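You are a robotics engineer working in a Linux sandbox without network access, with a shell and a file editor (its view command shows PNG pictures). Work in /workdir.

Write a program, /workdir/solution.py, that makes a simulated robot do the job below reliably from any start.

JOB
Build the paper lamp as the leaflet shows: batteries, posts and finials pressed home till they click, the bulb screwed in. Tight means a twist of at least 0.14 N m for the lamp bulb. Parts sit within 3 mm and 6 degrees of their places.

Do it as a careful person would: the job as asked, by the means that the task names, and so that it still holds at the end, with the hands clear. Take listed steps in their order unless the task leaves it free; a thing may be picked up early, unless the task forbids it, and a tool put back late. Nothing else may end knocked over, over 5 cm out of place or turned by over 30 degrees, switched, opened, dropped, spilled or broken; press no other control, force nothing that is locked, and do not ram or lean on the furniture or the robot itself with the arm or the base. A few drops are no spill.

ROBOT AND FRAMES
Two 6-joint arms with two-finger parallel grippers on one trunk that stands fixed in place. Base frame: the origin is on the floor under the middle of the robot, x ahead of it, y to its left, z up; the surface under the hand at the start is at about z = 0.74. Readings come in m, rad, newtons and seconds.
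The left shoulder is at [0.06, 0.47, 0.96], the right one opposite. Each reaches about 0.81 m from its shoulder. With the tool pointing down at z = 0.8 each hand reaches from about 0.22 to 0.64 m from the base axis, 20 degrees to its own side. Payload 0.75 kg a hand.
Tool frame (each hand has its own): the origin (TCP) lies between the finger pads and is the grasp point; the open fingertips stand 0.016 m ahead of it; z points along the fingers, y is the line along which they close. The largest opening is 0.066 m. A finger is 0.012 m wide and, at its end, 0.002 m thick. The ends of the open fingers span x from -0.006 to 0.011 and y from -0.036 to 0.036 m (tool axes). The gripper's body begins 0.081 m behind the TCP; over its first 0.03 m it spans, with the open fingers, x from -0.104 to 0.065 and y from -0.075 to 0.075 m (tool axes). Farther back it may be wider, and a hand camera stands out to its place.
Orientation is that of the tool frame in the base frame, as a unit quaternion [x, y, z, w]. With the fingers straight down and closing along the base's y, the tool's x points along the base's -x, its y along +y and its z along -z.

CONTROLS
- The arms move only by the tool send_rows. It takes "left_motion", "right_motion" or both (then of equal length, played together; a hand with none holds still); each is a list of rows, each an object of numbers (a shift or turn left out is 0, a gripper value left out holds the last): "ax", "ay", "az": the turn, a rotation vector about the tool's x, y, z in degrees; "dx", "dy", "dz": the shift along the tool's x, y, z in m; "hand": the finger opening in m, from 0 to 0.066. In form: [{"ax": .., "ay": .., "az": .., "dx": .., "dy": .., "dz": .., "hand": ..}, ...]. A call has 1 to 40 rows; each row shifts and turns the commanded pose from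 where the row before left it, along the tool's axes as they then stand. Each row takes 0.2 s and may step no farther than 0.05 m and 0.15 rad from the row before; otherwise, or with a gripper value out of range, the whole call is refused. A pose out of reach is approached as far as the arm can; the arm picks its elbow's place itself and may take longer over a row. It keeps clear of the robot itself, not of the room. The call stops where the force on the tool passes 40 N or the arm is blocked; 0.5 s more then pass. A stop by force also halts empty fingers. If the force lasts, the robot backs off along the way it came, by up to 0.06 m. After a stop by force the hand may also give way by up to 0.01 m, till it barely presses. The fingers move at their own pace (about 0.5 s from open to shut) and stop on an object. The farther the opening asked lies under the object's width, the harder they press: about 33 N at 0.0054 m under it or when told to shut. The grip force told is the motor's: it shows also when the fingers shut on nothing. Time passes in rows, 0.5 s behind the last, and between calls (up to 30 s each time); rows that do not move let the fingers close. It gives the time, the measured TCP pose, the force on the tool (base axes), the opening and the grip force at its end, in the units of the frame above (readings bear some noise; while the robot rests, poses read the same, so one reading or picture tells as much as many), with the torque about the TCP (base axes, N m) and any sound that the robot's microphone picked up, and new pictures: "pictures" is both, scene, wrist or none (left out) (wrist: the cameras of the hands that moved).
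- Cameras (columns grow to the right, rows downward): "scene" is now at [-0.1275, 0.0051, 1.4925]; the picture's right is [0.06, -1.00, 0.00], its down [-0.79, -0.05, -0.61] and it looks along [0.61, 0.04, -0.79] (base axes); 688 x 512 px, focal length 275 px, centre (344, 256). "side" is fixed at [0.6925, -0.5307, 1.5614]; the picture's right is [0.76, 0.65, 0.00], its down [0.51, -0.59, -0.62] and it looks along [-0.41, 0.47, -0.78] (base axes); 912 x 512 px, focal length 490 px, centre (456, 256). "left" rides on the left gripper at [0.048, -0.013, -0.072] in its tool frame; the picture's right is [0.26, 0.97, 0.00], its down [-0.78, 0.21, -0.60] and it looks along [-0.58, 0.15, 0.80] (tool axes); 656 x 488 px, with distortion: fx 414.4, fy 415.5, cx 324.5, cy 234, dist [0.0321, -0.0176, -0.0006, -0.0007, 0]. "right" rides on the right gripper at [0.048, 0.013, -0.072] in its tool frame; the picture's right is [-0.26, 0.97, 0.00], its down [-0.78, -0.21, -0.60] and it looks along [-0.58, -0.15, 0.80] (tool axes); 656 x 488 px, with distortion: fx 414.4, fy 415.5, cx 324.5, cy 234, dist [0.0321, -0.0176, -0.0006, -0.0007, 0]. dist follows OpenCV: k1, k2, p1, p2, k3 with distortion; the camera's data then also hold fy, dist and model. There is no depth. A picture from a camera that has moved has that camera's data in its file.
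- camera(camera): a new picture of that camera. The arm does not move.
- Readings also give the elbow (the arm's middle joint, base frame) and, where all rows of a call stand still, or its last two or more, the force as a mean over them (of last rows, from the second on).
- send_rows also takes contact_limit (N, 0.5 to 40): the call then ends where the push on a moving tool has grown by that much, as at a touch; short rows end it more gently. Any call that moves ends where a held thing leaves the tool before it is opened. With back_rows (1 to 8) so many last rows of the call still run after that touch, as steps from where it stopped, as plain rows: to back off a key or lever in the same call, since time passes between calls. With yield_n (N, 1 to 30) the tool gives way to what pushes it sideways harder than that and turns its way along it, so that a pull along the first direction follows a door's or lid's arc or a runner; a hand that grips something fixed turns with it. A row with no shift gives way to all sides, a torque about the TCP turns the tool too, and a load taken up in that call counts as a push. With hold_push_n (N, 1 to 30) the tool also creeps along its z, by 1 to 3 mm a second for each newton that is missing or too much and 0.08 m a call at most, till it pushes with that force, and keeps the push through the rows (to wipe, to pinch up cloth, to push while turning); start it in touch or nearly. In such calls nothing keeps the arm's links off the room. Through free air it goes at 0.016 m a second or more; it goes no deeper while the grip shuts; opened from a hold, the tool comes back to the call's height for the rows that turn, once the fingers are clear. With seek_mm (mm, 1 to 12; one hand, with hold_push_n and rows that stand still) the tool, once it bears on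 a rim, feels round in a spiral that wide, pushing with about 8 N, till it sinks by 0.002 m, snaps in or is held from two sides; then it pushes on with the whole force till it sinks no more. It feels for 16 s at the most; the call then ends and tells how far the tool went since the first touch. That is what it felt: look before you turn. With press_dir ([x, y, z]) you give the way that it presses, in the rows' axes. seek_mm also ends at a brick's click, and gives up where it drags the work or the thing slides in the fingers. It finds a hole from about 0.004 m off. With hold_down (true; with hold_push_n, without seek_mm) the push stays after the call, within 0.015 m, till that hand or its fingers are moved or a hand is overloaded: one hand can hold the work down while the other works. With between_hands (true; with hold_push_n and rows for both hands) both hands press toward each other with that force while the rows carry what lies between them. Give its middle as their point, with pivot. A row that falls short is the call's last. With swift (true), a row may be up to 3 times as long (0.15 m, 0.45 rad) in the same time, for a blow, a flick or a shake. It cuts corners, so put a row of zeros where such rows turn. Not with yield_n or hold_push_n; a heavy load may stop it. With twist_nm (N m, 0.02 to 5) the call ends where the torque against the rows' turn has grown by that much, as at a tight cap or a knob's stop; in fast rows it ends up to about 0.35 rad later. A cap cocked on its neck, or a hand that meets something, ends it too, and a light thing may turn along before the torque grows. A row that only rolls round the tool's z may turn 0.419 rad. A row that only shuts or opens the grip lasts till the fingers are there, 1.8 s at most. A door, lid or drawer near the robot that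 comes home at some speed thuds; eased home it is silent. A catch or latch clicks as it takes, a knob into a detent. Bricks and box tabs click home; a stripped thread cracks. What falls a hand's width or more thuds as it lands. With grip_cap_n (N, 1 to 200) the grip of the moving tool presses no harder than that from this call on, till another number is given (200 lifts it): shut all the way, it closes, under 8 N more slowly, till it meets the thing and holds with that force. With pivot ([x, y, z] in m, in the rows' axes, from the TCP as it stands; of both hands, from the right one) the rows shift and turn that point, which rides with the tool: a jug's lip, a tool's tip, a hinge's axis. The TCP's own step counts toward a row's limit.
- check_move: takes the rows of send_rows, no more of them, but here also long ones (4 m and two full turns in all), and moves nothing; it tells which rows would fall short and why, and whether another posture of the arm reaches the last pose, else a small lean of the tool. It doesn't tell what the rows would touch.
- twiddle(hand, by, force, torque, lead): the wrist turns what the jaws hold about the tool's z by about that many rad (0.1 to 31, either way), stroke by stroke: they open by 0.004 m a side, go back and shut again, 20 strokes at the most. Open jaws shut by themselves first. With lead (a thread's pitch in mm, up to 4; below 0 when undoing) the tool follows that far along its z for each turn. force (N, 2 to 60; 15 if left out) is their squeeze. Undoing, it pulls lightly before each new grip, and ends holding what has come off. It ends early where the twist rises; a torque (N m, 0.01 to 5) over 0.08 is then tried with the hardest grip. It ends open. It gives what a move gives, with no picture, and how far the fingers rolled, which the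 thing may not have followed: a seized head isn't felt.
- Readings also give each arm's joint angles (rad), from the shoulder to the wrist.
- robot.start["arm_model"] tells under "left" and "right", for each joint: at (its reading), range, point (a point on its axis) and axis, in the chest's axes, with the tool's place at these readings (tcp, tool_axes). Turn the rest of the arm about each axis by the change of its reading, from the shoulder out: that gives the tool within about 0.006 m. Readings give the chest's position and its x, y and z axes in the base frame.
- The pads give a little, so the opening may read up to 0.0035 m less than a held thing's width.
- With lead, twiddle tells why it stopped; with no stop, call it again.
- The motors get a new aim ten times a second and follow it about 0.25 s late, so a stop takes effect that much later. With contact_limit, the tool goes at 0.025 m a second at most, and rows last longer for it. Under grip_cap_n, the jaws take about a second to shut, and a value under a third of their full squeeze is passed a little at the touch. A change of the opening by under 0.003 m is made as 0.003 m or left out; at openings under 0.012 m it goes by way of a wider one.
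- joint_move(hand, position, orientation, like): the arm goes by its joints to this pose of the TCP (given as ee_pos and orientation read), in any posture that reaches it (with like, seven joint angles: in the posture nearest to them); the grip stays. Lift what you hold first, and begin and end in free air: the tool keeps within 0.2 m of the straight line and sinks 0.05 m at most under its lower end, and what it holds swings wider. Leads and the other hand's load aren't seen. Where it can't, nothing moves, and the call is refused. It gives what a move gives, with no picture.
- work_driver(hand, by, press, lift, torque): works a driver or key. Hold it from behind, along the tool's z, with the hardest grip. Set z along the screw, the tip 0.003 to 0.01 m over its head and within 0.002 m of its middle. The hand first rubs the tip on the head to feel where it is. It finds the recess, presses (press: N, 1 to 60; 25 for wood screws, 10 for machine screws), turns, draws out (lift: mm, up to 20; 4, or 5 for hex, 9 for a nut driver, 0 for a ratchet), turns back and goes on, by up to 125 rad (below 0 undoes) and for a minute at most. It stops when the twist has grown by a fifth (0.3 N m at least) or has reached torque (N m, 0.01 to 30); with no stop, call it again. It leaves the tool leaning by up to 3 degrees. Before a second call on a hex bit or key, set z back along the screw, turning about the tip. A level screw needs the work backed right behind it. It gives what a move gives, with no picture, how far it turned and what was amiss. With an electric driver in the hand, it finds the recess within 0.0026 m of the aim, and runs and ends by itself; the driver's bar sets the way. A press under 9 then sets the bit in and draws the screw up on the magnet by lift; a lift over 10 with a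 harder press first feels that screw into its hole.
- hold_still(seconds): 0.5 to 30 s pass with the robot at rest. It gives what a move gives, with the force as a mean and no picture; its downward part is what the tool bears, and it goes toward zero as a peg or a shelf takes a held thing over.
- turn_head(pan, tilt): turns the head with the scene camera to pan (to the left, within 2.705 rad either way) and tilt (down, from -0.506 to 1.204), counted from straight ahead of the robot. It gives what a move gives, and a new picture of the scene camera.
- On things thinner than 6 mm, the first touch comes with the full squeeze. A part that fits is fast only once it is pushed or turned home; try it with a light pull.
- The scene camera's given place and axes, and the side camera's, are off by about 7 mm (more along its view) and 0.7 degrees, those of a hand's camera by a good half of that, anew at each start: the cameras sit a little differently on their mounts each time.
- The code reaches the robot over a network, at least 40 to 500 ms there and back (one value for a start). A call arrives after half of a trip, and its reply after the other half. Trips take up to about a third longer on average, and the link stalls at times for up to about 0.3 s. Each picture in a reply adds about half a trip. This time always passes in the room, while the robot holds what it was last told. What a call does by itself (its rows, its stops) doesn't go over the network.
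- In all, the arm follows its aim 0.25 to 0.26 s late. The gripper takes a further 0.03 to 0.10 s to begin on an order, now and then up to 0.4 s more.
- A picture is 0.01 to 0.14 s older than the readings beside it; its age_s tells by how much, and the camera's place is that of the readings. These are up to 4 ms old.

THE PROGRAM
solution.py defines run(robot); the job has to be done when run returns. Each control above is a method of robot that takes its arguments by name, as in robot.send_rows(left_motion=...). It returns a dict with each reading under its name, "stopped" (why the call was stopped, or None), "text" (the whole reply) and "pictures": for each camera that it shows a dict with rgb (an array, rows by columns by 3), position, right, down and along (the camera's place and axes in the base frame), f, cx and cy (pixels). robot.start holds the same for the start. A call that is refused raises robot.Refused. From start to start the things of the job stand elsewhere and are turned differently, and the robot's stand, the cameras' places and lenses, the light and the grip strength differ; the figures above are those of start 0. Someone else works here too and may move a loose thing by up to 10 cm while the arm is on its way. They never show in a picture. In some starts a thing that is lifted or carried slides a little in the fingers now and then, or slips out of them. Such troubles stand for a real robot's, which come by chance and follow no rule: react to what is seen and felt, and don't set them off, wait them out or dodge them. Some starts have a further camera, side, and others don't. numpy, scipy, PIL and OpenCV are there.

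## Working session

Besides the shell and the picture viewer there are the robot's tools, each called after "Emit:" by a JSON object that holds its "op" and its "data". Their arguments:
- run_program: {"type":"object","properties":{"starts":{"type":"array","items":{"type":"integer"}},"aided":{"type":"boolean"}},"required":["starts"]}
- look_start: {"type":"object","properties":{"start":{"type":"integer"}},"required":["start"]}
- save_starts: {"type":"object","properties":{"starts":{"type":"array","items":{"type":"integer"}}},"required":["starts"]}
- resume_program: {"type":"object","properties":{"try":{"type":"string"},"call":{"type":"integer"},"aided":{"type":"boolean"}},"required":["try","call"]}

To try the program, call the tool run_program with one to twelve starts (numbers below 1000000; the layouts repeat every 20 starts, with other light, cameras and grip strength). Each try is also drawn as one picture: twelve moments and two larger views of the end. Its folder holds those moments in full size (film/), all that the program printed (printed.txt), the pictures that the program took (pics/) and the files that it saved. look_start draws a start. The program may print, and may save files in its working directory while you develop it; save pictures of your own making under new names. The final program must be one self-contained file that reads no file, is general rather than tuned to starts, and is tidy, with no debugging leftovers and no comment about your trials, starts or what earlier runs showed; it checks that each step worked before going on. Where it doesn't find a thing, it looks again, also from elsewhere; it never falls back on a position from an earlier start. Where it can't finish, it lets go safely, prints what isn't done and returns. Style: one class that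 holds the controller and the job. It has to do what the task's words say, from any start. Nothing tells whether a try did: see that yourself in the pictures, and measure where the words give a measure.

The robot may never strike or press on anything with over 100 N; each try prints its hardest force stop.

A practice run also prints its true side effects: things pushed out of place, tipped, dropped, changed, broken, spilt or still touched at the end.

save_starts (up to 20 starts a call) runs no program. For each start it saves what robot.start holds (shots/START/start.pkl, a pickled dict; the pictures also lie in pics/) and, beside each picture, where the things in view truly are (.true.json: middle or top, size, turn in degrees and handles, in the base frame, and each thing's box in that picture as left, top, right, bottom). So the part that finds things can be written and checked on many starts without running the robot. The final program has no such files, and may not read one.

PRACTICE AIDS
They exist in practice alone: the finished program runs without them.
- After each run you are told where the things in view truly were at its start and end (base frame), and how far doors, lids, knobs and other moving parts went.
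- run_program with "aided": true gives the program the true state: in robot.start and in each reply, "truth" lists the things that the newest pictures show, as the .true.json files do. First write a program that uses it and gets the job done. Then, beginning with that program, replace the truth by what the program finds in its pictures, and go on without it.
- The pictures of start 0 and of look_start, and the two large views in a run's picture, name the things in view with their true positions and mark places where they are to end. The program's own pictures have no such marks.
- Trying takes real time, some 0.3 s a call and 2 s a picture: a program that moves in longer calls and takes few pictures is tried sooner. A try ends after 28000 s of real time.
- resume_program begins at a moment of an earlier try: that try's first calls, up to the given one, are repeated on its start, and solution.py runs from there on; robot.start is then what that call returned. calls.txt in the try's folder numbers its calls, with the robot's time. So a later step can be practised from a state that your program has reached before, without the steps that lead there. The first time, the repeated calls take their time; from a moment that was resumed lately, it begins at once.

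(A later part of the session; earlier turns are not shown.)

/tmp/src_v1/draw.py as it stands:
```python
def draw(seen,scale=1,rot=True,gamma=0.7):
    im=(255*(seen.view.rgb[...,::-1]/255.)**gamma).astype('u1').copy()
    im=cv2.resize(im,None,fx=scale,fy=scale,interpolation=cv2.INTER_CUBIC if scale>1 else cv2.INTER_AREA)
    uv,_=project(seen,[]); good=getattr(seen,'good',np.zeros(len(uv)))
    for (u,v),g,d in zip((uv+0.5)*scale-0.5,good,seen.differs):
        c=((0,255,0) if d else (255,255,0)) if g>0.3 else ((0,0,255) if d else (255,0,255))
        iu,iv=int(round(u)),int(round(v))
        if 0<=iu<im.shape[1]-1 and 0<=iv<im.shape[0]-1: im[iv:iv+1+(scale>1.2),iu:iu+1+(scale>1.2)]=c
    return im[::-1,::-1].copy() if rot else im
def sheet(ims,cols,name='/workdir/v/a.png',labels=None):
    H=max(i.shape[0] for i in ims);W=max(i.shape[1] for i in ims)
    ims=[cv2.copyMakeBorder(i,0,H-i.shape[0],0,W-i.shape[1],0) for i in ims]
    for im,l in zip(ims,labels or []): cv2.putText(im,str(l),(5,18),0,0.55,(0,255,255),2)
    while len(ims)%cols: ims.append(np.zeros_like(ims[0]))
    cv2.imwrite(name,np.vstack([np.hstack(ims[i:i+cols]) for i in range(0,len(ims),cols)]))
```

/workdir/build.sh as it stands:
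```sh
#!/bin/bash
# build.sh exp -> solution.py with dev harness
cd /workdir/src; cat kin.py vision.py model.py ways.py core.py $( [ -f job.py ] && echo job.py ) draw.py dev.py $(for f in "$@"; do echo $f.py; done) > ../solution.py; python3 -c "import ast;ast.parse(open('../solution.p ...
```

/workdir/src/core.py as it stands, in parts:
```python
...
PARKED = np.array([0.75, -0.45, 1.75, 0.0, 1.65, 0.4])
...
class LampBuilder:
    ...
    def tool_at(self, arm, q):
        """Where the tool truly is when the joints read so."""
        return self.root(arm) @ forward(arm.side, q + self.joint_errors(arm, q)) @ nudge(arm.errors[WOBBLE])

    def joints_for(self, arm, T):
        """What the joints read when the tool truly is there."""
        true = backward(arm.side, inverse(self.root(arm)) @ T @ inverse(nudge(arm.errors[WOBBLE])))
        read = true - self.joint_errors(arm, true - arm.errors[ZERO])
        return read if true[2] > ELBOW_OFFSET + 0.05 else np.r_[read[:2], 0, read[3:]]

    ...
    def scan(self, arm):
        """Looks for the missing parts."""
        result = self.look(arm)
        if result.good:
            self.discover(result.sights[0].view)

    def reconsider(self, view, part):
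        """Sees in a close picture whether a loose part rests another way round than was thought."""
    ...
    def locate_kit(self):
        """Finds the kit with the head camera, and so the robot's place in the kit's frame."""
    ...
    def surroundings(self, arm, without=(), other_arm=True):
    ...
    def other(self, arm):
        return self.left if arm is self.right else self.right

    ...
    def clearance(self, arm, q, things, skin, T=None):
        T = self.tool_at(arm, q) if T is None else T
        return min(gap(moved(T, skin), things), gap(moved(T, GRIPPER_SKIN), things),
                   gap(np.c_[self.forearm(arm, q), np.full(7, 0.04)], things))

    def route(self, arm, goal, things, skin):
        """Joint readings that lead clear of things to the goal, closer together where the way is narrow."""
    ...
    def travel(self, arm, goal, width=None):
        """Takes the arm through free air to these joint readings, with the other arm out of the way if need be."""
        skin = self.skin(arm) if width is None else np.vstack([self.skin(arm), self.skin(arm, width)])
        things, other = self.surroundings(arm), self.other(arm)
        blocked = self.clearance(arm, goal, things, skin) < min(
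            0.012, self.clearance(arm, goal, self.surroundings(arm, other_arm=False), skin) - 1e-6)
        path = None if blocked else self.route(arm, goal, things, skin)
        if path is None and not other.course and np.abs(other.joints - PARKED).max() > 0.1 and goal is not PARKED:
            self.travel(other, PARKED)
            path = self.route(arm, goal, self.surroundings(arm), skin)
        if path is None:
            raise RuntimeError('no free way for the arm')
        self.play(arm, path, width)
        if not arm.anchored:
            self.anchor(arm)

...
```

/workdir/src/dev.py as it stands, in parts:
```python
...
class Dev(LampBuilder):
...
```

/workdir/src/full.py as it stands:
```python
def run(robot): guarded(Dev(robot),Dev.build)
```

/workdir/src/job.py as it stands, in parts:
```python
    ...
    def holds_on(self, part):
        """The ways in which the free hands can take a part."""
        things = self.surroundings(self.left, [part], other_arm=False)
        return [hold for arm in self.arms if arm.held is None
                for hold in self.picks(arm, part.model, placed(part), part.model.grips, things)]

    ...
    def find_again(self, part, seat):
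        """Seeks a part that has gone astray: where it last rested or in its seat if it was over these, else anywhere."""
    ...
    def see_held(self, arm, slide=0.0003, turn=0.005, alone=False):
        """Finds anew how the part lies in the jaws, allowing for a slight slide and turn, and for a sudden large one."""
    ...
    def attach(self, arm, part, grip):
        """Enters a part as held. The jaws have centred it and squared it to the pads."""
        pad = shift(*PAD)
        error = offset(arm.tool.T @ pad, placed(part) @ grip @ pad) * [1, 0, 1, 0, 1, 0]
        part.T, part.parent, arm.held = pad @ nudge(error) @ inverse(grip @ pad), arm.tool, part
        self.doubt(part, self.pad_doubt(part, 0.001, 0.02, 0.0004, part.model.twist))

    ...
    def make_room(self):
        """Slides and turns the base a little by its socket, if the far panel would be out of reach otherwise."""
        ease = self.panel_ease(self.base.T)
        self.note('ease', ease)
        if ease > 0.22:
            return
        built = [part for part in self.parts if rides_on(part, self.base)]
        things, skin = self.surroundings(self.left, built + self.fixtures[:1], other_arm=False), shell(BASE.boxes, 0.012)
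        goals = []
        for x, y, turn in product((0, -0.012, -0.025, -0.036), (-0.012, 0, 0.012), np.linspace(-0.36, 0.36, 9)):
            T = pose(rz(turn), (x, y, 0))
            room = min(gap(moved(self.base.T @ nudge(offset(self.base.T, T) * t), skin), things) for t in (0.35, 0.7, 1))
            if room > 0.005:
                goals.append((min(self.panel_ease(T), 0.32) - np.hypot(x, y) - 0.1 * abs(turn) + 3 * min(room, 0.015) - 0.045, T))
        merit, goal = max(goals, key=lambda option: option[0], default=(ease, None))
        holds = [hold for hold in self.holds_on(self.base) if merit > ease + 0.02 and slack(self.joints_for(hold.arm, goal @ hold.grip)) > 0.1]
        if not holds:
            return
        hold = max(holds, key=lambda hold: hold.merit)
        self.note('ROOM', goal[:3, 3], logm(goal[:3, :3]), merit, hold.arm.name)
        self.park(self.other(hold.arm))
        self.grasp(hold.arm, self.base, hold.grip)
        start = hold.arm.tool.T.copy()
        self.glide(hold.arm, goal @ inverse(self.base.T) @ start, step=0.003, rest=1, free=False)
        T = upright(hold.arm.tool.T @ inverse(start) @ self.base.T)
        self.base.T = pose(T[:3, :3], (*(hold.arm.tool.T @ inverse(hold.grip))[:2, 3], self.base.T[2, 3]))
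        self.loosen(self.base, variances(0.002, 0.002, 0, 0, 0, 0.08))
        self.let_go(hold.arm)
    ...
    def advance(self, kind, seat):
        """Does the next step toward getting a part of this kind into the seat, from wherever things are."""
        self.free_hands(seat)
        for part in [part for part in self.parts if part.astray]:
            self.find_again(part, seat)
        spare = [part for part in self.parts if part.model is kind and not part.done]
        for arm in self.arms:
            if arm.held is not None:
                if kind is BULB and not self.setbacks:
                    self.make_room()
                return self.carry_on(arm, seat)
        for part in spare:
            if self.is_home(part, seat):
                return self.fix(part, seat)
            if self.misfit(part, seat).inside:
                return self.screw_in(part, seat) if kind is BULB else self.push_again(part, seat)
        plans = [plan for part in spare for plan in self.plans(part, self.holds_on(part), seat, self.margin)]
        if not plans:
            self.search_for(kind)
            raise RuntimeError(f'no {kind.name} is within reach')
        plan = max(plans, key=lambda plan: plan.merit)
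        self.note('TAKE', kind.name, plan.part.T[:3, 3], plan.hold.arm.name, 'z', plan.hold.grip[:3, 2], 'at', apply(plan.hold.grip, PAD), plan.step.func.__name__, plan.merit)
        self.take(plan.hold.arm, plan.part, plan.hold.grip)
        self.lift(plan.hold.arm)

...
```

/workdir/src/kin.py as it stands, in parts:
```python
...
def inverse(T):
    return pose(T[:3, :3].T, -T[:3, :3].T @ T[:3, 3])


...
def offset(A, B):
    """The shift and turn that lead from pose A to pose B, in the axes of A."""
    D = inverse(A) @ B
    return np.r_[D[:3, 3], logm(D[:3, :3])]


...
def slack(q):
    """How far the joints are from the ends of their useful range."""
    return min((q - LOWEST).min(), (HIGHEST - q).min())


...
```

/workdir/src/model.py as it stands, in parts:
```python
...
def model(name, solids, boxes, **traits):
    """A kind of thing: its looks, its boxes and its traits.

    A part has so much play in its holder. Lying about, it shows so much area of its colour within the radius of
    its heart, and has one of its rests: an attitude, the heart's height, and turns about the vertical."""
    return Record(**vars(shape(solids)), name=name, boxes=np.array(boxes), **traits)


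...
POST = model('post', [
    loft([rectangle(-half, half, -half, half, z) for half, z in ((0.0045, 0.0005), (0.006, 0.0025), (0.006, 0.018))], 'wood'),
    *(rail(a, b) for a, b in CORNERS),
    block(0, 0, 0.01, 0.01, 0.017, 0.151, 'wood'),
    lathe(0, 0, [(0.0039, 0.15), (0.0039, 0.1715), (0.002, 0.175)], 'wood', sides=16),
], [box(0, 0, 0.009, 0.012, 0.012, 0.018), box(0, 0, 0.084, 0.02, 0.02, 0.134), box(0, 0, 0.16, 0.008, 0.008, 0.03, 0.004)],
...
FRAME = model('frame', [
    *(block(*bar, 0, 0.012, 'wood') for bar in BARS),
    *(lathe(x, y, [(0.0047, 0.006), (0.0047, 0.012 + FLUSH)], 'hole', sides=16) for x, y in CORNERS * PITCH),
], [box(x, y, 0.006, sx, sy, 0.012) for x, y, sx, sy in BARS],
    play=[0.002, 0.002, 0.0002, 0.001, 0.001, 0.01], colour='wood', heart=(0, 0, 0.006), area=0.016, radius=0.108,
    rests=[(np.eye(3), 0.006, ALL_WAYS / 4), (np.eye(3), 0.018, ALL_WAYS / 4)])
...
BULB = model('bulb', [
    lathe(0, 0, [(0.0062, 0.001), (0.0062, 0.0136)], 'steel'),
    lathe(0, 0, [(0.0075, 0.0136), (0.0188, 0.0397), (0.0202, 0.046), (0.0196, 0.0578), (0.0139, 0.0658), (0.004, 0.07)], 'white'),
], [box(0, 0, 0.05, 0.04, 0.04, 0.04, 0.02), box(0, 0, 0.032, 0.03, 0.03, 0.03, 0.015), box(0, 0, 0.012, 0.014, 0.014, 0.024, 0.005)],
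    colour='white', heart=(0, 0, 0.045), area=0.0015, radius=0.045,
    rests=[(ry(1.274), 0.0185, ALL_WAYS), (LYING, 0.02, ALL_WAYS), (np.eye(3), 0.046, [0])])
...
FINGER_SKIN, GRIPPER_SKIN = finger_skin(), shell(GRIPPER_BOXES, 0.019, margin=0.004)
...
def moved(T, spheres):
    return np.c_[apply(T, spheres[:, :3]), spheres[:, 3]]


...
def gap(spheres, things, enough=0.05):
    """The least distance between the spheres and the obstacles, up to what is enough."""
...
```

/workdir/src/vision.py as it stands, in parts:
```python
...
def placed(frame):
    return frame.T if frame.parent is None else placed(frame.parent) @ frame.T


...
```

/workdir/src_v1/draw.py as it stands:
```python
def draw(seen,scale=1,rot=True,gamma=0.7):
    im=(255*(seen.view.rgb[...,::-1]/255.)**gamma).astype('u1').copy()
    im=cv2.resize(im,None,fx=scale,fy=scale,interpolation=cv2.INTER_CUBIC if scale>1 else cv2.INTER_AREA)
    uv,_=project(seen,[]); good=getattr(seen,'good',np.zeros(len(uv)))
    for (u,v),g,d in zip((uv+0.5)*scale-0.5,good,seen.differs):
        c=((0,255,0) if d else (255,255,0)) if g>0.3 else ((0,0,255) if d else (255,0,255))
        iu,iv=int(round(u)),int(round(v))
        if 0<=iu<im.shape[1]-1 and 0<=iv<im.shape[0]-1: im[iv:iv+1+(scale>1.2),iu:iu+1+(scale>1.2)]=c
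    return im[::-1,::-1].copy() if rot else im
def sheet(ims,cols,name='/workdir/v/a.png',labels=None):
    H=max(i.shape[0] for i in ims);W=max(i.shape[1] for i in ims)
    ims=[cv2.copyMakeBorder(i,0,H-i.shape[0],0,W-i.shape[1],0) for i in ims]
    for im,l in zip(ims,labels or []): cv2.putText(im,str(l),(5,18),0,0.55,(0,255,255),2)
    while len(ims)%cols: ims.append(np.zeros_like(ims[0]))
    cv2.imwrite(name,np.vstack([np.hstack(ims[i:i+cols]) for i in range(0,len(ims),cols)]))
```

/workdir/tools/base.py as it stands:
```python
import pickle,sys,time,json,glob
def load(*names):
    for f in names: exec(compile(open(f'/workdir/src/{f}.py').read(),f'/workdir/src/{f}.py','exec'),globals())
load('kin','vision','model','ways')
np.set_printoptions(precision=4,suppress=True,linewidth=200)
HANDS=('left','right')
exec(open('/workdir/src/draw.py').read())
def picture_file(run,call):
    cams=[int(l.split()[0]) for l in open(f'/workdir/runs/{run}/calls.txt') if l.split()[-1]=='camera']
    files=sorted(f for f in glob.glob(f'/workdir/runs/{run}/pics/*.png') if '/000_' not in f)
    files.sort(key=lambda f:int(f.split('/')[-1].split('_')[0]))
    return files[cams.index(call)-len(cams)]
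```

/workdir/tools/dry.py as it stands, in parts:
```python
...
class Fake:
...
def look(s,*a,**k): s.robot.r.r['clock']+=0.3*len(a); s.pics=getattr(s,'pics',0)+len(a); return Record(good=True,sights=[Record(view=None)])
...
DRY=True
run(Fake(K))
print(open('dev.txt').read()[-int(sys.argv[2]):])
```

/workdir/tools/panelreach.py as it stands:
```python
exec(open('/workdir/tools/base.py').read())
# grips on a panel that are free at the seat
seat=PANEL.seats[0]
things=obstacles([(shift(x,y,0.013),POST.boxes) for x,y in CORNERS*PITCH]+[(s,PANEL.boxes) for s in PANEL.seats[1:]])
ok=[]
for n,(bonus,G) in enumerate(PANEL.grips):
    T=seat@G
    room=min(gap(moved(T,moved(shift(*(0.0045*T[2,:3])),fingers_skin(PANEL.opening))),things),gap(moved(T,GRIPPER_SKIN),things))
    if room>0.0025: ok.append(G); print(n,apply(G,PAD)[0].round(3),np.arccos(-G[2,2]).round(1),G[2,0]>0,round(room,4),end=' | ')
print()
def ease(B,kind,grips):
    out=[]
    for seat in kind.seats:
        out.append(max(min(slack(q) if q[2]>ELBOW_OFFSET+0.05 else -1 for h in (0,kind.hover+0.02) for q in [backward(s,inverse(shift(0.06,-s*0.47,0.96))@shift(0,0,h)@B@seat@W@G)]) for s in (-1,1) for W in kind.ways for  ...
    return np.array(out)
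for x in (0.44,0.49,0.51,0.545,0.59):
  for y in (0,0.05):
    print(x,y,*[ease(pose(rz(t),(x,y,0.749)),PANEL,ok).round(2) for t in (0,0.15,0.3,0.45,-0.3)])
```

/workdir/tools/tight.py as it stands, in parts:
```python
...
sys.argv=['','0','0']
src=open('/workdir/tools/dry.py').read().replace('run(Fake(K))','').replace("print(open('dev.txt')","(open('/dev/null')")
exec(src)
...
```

```bash
cd /workdir; for k in 3 13; do grep -E "ROOM|ease" /tmp/dry/start$k/dev.txt; grep -A4 "TAKE panel" /tmp/dry/start$k/dev.txt | cut -c1-170; done; grep -A3 "TAKE panel" /tmp/dry/start9/dev.txt | cut -c1-170;  cut -c1-170 /tmp/dry/start17/dev.txt | head -30; grep -E "ROOM|ease" /tmp/dry/start12/dev.txt
```

```text
[4 6] ease -0.4
[4 6] ROOM [0.    0.012 0.   ] [0.   0.   0.36] 0.272 right
[70 182] ease 0.361
[239 584] TAKE panel [-0.16   -0.2705  0.    ] right z [-0.1987  0.     -0.9801] at [ 0.028 -0.     0.127] pass_over -0.09523
[247 613] STEP pass_over right -2.25
[249 620] SETBACK no free way for the arm
[249 620] STEP pass_over right -2.104
[251 622] SETBACK no free way for the arm
[4 6] ease -0.09555
[4 6] ROOM [0. 0. 0.] [0.   0.   0.18] 0.3009 left
[82 207] ease 0.3848
[231 576] TAKE panel [-0.16   -0.2105  0.    ] right z [-0.1987  0.     -0.9801] at [ 0.028 -0.     0.127] pass_over 0.04255
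[238 596] STEP pass_over right -2.113
[240 603] SETBACK no free way for the arm
[240 603] STEP pass_over right -2.085
[242 605] SETBACK no free way for the arm
[211 534] TAKE panel [-0.16   -0.2105  0.    ] right z [-0.1987  0.     -0.9801] at [ 0.028 -0.     0.127] pass_over 0.04543
[219 557] STEP pass_over right -2.11
[221 563] SETBACK no free way for the arm
[221 563] STEP pass_over right -1.945
--
[253 629] TAKE panel [-0.16   -0.1505  0.    ] right z [ 0.932   0.     -0.3624] at [0.    0.    0.127] put_in 2.859
[260 650] STEP put_in right 1.219
[274 690] DONE panel
[274 690] TAKE panel [-0.16   -0.3305  0.    ] right z [-0.6442  0.     -0.7648] at [ 0.    -0.     0.127] put_in 4.09
[282 713] STEP put_in right 2.109
[297 758] DONE panel
[297 758] TAKE panel [-0.16   -0.2705  0.    ] right z [-0.6442  0.     -0.7648] at [ 0.    -0.     0.127] put_in 3.849
[305 781] STEP put_in right 1.94
[319 819] DONE panel
[319 819] TAKE frame [0.    0.22  0.012] left z [-0.     -0.5646 -0.8253] at [-0.0607 -0.0023  0.0027] put_in 4.216
[4 5] ease -0.4
[4 5] TAKE battery [-0.1805 -0.0376  0.007 ] left z [ 0.8415  0.     -0.5403] at [-0.0004  0.      0.0403] put_in 2.807
[10 19] STEP put_in left 1.205
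[21 48] DONE battery
[21 48] TAKE battery [-0.1043 -0.0779  0.007 ] right z [ 0.9635 -0.2582 -0.0707] at [-0.0024  0.0006  0.0052] lay_down -1.278
[28 68] STEP lay_down right -1.938
[34 83] TAKE battery [-0.1972 -0.015   0.007 ] right z [ 0.7833  0.     -0.6216] at [-0.0004  0.      0.0403] put_in 2.42
[41 101] STEP put_in right 1.22
[52 130] DONE battery
[52 130] TAKE bulb [-0.1113 -0.0524  0.0058] left z [ 0.6929 -0.1857 -0.6967] at [ 0.0014 -0.0004  0.0476] put_in 2.959
[59 153] ease -0.4
[59 153] ROOM [-0.036  0.     0.   ] [0.   0.   0.36] 0.08666 right
[64 169] SETBACK a straight way is out of reach
[67 172] STEP put_in left 1.728
[261 470] SETBACK the bulb does not get tight
[266 482] SETBACK a straight way is out of reach
[267 491] SETBACK a straight way is out of reach
[269 502] SETBACK a straight way is out of reach
[271 515] SETBACK a straight way is out of reach
[273 530] SETBACK a straight way is out of reach
[274 534] SETBACK a straight way is out of reach
[279 549] SETBACK there is no room to turn the bulb
[287 569] SETBACK there is no room to turn the bulb
[287 569] SETBACK bulb 1 could not be put in
[291 579] pics 88
[291 579] cpu 14.92 real 14.58 MB 94
[4 6] ease -0.4
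[4 6] ROOM [ 0.    -0.012  0.   ] [ 0.    0.   -0.27] 0.1417 left
[58 152] ease 0.203
[58 152] ROOM [0. 0. 0.] [ 0.    0.   -0.36] 0.284 right
```

```bash
cd /workdir; cat > /tmp/dbg.py <<'EOF'
import sys
sys.argv=['dry','13','1']
src=open('/workdir/tools/dry.py').read().replace('run(Fake(K))','''
otr=Dev.travel
def travel(s,arm,goal,width=None):
    try: otr(s,arm,goal,width)
    except RuntimeError:
        skin=s.skin(arm) if width is None else np.vstack([s.skin(arm),s.skin(arm,width)]); th=s.surroundings(arm); T=s.tool_at(arm,goal)
        print(arm.name,'goal',goal,'from',arm.joints,'clear',s.clearance(arm,goal,th,skin),s.clearance(arm,goal,s.surroundings(arm,other_arm=False),skin),'start',s.clearance(arm,arm.joints,th,skin),'parts',gap(moved(T,skin),th),gap(moved(T,GRIPPER_SKIN),th),T[:3,3],T[:3,2],'route',s.route(arm,goal,th,skin) is not None); raise SystemExit
Dev.travel=travel
run(Fake(K))''')
exec(src)
EOF
python3 /tmp/dbg.py
```

```text
left goal [ 1.3649  0.3603  1.6421 -1.1832  0.7445  1.6076] from [ 0.75 -0.45  1.75 -0.    1.65  0.4 ] clear 0.010165317451403423 0.05 start 0.05 parts 0.010165317451403423 0.05 [-0.1958 -0.0394  0.2371] [ 0.7287 -0.4207 -0.5403] route True
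```

```bash
cd /workdir; python3 tools/panelreach.py | head -1 | tr '|' '\n' | awk '$2<0' | tr '\n' '|'; python3 - <<'EOF'
def sub(old, new, count=1, path='src/core.py'):
    s=open(path).read()
    assert old in s, (path, old)
    open(path,'w').write(s.replace(old,new,count))
sub('''        blocked = self.clearance(arm, goal, things, skin) < min(
            0.012, self.clearance(arm, goal, self.surroundings(arm, other_arm=False), skin) - 1e-6)
        path = None if blocked else self.route(arm, goal, things, skin)
        if path is None and not other.course and np.abs(other.joints - PARKED).max() > 0.1 and goal is not PARKED:
''','''        movable = not other.course and np.abs(other.joints - PARKED).max() > 0.1 and goal is not PARKED
        blocked = movable and self.clearance(arm, goal, things, skin) < min(
            0.012, self.clearance(arm, goal, self.surroundings(arm, other_arm=False), skin) - 1e-6)
        path = None if blocked else self.route(arm, goal, things, skin)
        if path is None and movable:
''')
EOF
```

```text
 48 -0.015 0.2 False 0.0243 | 49 -0.015 0.2 True 0.0214 | 50 -0.015 0.3 False 0.0201 | 51 -0.015 0.3 True 0.0182 | 52 -0.015 0.4 False 0.0161 | 53 -0.015 0.4 True 0.0145 | 54 -0.015 0.5 False 0.0127 | 55 -0.015 0.5 True 0.0116 | 56 -0.015 0.6 False 0.0104 | 57 -0.015 0.6 True 0.0101 | 58 -0.015 0.7 False 0.0097 | 59 -0.015 0.7 True 0.0102 | 60 -0.015 0.8 False 0.0102 | 61 -0.015 0.8 True 0.0077 | 62 -0.015 0.9 False 0.0085 | 63 -0.015 0.9 True 0.0056 | 64 -0.015 1.0 False 0.0062 | 66 -0.015 1.1 False 0.0035 | 68 -0.015 1.2 False 0.0035 | 72 -0.028 0.2 False 0.0126 | 73 -0.028 0.2 True 0.0115 | 74 -0.028 0.3 False 0.0113 | 75 -0.028 0.3 True 0.0102 | 76 -0.028 0.4 False 0.0101 | 77 -0.028 0.4 True 0.009 | 78 -0.028 0.5 False 0.0091 |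 79 -0.028 0.5 True 0.0078 | 80 -0.028 0.6 False 0.0073 | 81 -0.028 0.6 True 0.0057 | 82 -0.028 0.7 False 0.0053 | 83 -0.028 0.7 True 0.0038 | 84 -0.028 0.8 False 0.0036 | 86 -0.028 0.9 False 0.0026 | |
```

```bash
cd /workdir; python3 - <<'EOF'
def sub(old, new, count=1, path='src/job.py'):
    s=open(path).read()
    assert old in s, (path, old)
    open(path,'w').write(s.replace(old,new,count))
sub('''product((0, -0.012, -0.025, -0.036), (-0.012, 0, 0.012), np.linspace(-0.36, 0.36, 9)):''','''product((0, -0.013, -0.026, -0.038), (-0.012, 0, 0.012), np.arange(-4, 6) * 0.088):''')
sub('''        holds = [hold for hold in self.holds_on(self.base) if merit > ease + 0.02 and slack(self.joints_for(hold.arm, goal @ hold.grip)) > 0.1]
        if not holds:
            return
        hold = max(holds, key=lambda hold: hold.merit)
''','''        if merit < ease + 0.02:
            return
        hold = max(self.holds_on(self.base), default=None,
                   key=lambda hold: hold.merit + 5 * min(slack(self.joints_for(hold.arm, goal @ hold.grip)), 0.3))
        if hold is None:
            return
''')
sub('''                if kind is BULB and not self.setbacks:''','''                if kind is BULB and self.setbacks < 3:''')
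EOF
./build.sh full; cat > /tmp/dbg.py <<'EOF'
import sys
sys.argv=['dry','17','1']
src=open('/workdir/tools/dry.py').read().replace('run(Fake(K))','''
ol=Dev.line
def line(s,arm,a,b,step=0.01):
    try: return ol(s,arm,a,b,step)
    except RuntimeError:
        print(arm.name,s.joints_for(arm,a),s.joints_for(arm,b),offset(a,b),traceback.extract_stack()[-4:-1]); raise SystemExit
Dev.line=line
run(Fake(K))''')
exec(src)
EOF
python3 /tmp/dbg.py; cut -c1-170 /tmp/dry/start17/dev.txt | grep -v DONE | tail -32
```

```text
The lamp is built.


[181 423] TAKE post [-0.155  0.345  0.001] left z [-0.     -0.7174 -0.6967] at [-0.     -0.0029  0.0872] put_in 3.506
[190 458] STEP put_in left 2.032
[201 484] TAKE post [-0.155  0.28   0.001] left z [-0.     -0.7833 -0.6216] at [-0.     -0.0031  0.0675] put_in 3.282
[208 504] STEP put_in left 1.498
[219 532] TAKE post [-0.155  0.215  0.001] left z [-0.     -0.8912 -0.4536] at [-0.     -0.0036  0.0482] put_in 3.931
[227 558] STEP put_in left 1.844
[238 583] TAKE panel [-0.16   -0.1505  0.    ] right z [ 0.2955  0.     -0.9553] at [-0.028  0.     0.127] pass_over -0.1856
[246 612] STEP pass_over right -2.336
[256 635] STEP put_in left 1.264
[270 671] TAKE panel [-0.16   -0.2105  0.    ] right z [ 0.932   0.     -0.3624] at [0.    0.    0.127] put_in 2.541
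[278 695] STEP put_in right 1.194
[292 735] TAKE panel [-0.16   -0.2705  0.    ] right z [ 0.7833  0.     -0.6216] at [0.    0.    0.127] put_in 2.719
[299 754] STEP put_in right 1.553
[313 794] TAKE panel [-0.16   -0.3305  0.    ] right z [-0.2955  0.     -0.9553] at [ 0.04  -0.     0.127] pass_over 0.3601
[320 814] STEP pass_over right -1.76
[330 839] STEP put_in left 1.84
[344 875] TAKE frame [0.    0.22  0.012] left z [-0.     -0.5646 -0.8253] at [-0.0607 -0.0023  0.0027] put_in 4.14
[352 898] STEP put_in left 2.062
[361 921] TAKE finial [-0.003  -0.358  -0.0005] right z [ 0.3894  0.     -0.9211] at [0.0004 0.     0.0106] lay_down 0.0444
[369 943] STEP lay_down right -0.9407
[376 963] TAKE finial [-0.215 -0.04  -0.   ] left z [-0.1667 -0.6223 -0.7648] at [-0.0002 -0.0006  0.0107] put_in 4.027
[383 983] STEP put_in left 2.095
[394 1011] TAKE finial [ 0.07 -0.33  0.  ] right z [ 0.5539  0.5539 -0.6216] at [0.0006 0.0006 0.0109] put_in 3.244
[401 1031] STEP put_in right 1.485
[412 1058] TAKE finial [-0.067  -0.239  -0.0005] right z [-0.     -0.6442 -0.7648] at [-0.     -0.0006  0.0107] put_in 4.127
[419 1076] STEP put_in right 2.095
[430 1104] TAKE finial [-0.069  -0.197  -0.0005] right z [ 0.1008 -0.3761 -0.9211] at [ 0.0001 -0.0004  0.0106] put_in 4.089
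[437 1124] STEP put_in right 2.045
[448 1149] TAKE roof [ 0.031 -0.152  0.   ] right z [-0.5539 -0.5539 -0.6216] at [0.0003 0.0003 0.0328] put_in 3.603
[456 1171] STEP put_in right 2.059
[466 1201] pics 318
[466 1201] cpu 61.77 real 61.37 MB 96
```

```bash
cd /workdir; cat > /tmp/smoke.py <<'EOF'
import sys
sys.argv=['dry','7','1']
src=open('/workdir/tools/dry.py').read().split('SAG*=0')[0]
exec(src)
b=Dev(Fake(7)); b.locate_kit()
t=time.time()
for arm in b.arms:
    b.scan(arm); b.scan(arm)
print(time.time()-t,[(p.model.name,p.T[:3,3]) for p in b.parts if p.loose])
p=[p for p in b.parts if p.loose][-1]
r=b.look(b.right,focus=[p]); print(b.reconsider(r.sights[0].view,p))
p.astray=True
b.attach(b.right,p,inverse(p.T)@b.right.tool.T); b.see_held(b.right); b.right.held=None; p.T=placed(p); p.parent=None
post=b.parts[3]; b.parts=[q for q in b.parts if q is not post and q.model is not FRAME]; b.scan(b.left)
b.visit=lambda *a: b.left
b.find_again(b.parts[1],POST.seats[0])
print(open('dev.txt').read()[:5000])
EOF
python3 /tmp/smoke.py | cut -c1-200
```

```text
2.0570409297943115 [('roof', array([ 0.0337, -0.1684,  0.0002])), ('finial', array([-0.065 , -0.3617,  0.    ])), ('finial', array([-0.0219, -0.27  ,  0.    ]))]
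False
[1 0] kit [ 0.4445 -0.003   0.7477] 0.7615
[2 0] see 1 l [-5.2, -3.6, 4.0, 13.9, -6.1, -11.3] 0.84/697
[3 0] see 2 l [-0.0, -0.0, 0.0, 0.1, -0.2, -0.2] 0.84/698
[4 0] see 3 r [-0.1, 8.3, 2.1, -23.6, -14.8, 42.5] 0.52/141
[4 0] guesses roof [ 0.0337 -0.1683  0.0002] True [0. 0. 1.] 1132 0.85
[4 0] guesses finial [-0.0648 -0.3619  0.    ] True [ 0. -0.  1.] 454 0.87 [-0.  0. -1.] 348 0.87 [ 0.4 -0.9 -0. ] 327 0.63
[4 0] guesses finial [-0.0217 -0.2699  0.    ] True [0. 0. 1.] 418 0.78 [-0.  0. -1.] 311 0.78 [-0.1 -1.  -0. ] 211 0.33
[5 0] see 4 r [1.0, -0.2, 0.3, -0.6, -4.2, 0.1] 0.72/369
[6 0] see 5 r [0.6, -0.1, 0.1, -0.5, -2.5, 0.1] 0.72/371 finial 0.78/27 [-0.2, -0.1, -0.0, 0.3, 0.6, -0.2]
[6 0] guesses finial [-0.022  -0.2701 -0.    ] True [0. 0. 1.] 412 0.78 [-0.  0. -1.] 307 0.78 [ 0.9 -0.5 -0. ] 245 0.51
[8 0] see 6 l [0.1, 0.0, -0.0, 0.2, -0.1, 0.2] r [0.3, 1.0, -0.1, 2.8, -0.7, 1.3] 0.80/1090 finial 0.78/27 [-0.1, 0.0, 0.0, 0.1, 0.4, 0.0]
[9 0] see 7 l [0.1, 0.0, 0.0, 0.0, -0.4, -0.0] 0.77/451
[9 0] guesses post [0.081  0.151  0.0125] False [-1.   0.1 -0. ] 249 0.14 [ 1.  -0.1  0. ] 238 0.11
[9 0] guesses post [-0.0691  0.3017  0.0122] False [ 0.1 -1.  -0. ] 239 0.18 [-0.1  1.   0. ] 217 0.11
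[9 0] guesses post [-0.0691  0.1904  0.01  ] False [0.3 1.  0. ] 102 0.05 [-0.3 -1.   0. ] 99 0.05
[9 0] guesses post [0.0603 0.2974 0.0096] False [ 0.1 -1.   0. ] 268 0.26 [-0.1  1.  -0. ] 258 0.24
[10 0] see 8 l [0.0, 0.0, 0.0, -0.0, -0.2, -0.0] 0.78/451 post 0.43/3 [-0.0, -0.0, -0.0, 0.5, -1.3, 0.1]
[11 0] see 9 l [0.0, 0.0, 0.0, 0.0, -0.1, -0.0] 0.78/451 post 0.43/3 [-0.0, -0.0, -0.0, 0.5, -1.4, 0.1]
[12 0] see 10 l [0.0, 0.0, 0.0, 0.0, -0.1, -0.0] 0.78/451 post 0.45/3 [-0.0, -0.0, -0.0, 0.6, -1.5, 0.1]
[13 0] see 11 l [0.0, 0.0, 0.0, 0.0, -0.1, -0.0] 0.78/448
[13 0] guesses post [0.0771 0.1587 0.0101] False [-1.  0. -0.] 269 0.23 [ 1. -0.  0.] 269 0.24
[13 0] guesses post [-0.0687  0.3032  0.0105] False [ 0.1 -1.  -0. ] 242 0.19 [-0.1  1.  -0. ] 231 0.13
[13 0] guesses post [-0.0691  0.1904  0.01  ] False [0.3 1.  0. ] 102 0.05 [-0.3 -1.   0. ] 99 0.05
[13 0] guesses post [0.0604 0.2972 0.0095] False [ 0.1 -1.   0. ] 273 0.26 [-0.1  1.  -0. ] 262 0.24
[14 0] see 12 l [0.0, 0.0, 0.0, 0.0, -0.1, -0.0] 0.78/449
[14 0] guesses post [0.0771 0.1587 0.0101] False [-1.  0. -0.] 269 0.23 [ 1. -0.  0.] 269 0.24
[14 0] guesses post [-0.0686  0.3035  0.0101] False [ 0.1 -1.  -0. ] 241 0.19 [-0.1  1.  -0. ] 229 0.13
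[14 0] guesses post [-0.0691  0.1904  0.01  ] False [0.3 1.  0. ] 102 0.05 [-0.3 -1.   0. ] 100 0.05
[14 0] guesses post [0.0604 0.2972 0.0095] False [ 0.1 -1.   0. ] 273 0.26 [-0.1  1.  -0. ] 263 0.25
[15 0] see 13 l [0.0, 0.0, 0.0, 0.0, -0.1, -0.0] 0.78/449
[15 0] guesses post [0.0771 0.1587 0.0101] False [-1.  0. -0.] 269 0.23 [ 1. -0.  0.] 269 0.24
[15 0] guesses post [-0.0686  0.3035  0.0101] False [ 0.1 -1.  -0. ] 241 0.19 [-0.1  1.  -0. ] 228 0.14
[15 0] guesses post [-0.0691  0.1904  0.01  ] False [0.3 1.  0. ] 102 0.05 [-0.3 -1.   0. ] 99 0.05
[15 0] guesses post [0.0604 0.2972 0.0095] False [ 0.1 -1.   0. ] 273 0.26 [-0.1  1.  -0. ] 262 0.24
[16 0] see 14 l [0.0, 0.0, 0.0, 0.0, -0.1, -0.0] 0.78/448
[16 0] guesses post [0.0771 0.1588 0.0101] False [-1.  0. -0.] 269 0.23 [ 1. -0.  0.] 266 0.24
[16 0] guesses post [-0.0686  0.3035  0.0101] False [ 0.1 -1.  -0. ] 240 0.19 [-0.1  1.  -0. ] 227 0.13
[16 0] guesses post [-0.0691  0.1904  0.01  ] False [0.3 1.  0. ] 102 0.05 [-0.3 -1.   0. ] 100 0.05
[16 0] guesses post [0.0604 0.2972 0.0095] False [ 0.1 -1.   0. ] 273 0.26 [-0.1  1.  -0. ] 262 0.24
[17 0] see 15 l [0.0, 0.0, 0.0, 0.0, -0.1, -0.0] 0.78/449
[17 0] guesses post [0.0771 0.1588 0.0101] False [-1.  0. -0.] 270 0.23 [ 1. -0.  0.] 267 0.24
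[17 0] guesses post [-0.0686  0.3035  0.0101] False [ 0.1 -1.  -0. ] 241 0.19 [-0.1  1.  -0. ] 227 0.13
[17 0] guesses post [-0.069   0.1904  0.01  ] False [0.3 1.  0. ] 102 0.05 [-0.3 -1.   0. ] 100 0.05
[17 0] guesses post [0.0604 0.2972 0.0095] False [ 0.1 -1.   0. ] 273 0.26 [-0.1  1.  -0. ] 262 0.25
[18 0] see 16 l [0.0, 0.0, 0.0, 0.0, -0.1, -0.0] 0.78/448
[18 0] guesses post [0.0771 0.1588 0.0101] False [-1.  0. -0.] 270 0.23 [ 1. -0.  0.] 268 0.24
[18 0] guesses post [-0.0686  0.3035  0.0101] False [ 0.1 -1.  -0. ] 240 0.19 [-0.1  1.  -0. ] 230 0.14
[18 0] guesses post [-0.0691  0.1904  0.01  ] False [0.3 1.  0. ] 101 0.05 [-0.3 -1.   0. ] 99 0.05
[18 0] guesses post [0.0604 0.2972 0.0095] False [ 0.1 -1.   0. ] 273 0.26 [-0.1  1.  -0. ] 262 0.24
[19 0] see 17 l [0.0, 0.0, 0.0, 0.0, -0.0, -0.0] 0.78/448
[19 0] guesses post [-0.0914  0.1602  0.0096] False [ 1. -0.  0.] 270 0.24 [-1.  0. -0.] 270 0.23
[19 0] guesses post [-0.0686  0.3035  0.0101] False [ 0.1 -1.  -0. ] 241 0.19 [-0.1  1.  -0. ] 229 0.14
[19 0] guesses post [-0.0691  0.1904  0.01  ] False [0.3 1.  0. ] 101 0.05 [-0.3 -1.   0. ] 100 0.05
[19 0] guesses post [0.0604 0.2972 0.0095] False [ 0.1 -1.   0. ] 273 0.26 [-0.1  1.  -0. ] 262 0.24
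[20 0] see 18 l [0.0, 0.0, 0.0, 0.0, -0.0, -0.0] 0.78/
```

```bash
cd /workdir; ./build.sh full; df -h . | tail -1; free -m | head -2
```

```text
/dev/vda        252G  2.7G   79G   4% /
               total        used        free      shared  buff/cache   available
Mem:            3984         355        3532          13         321        3629
```

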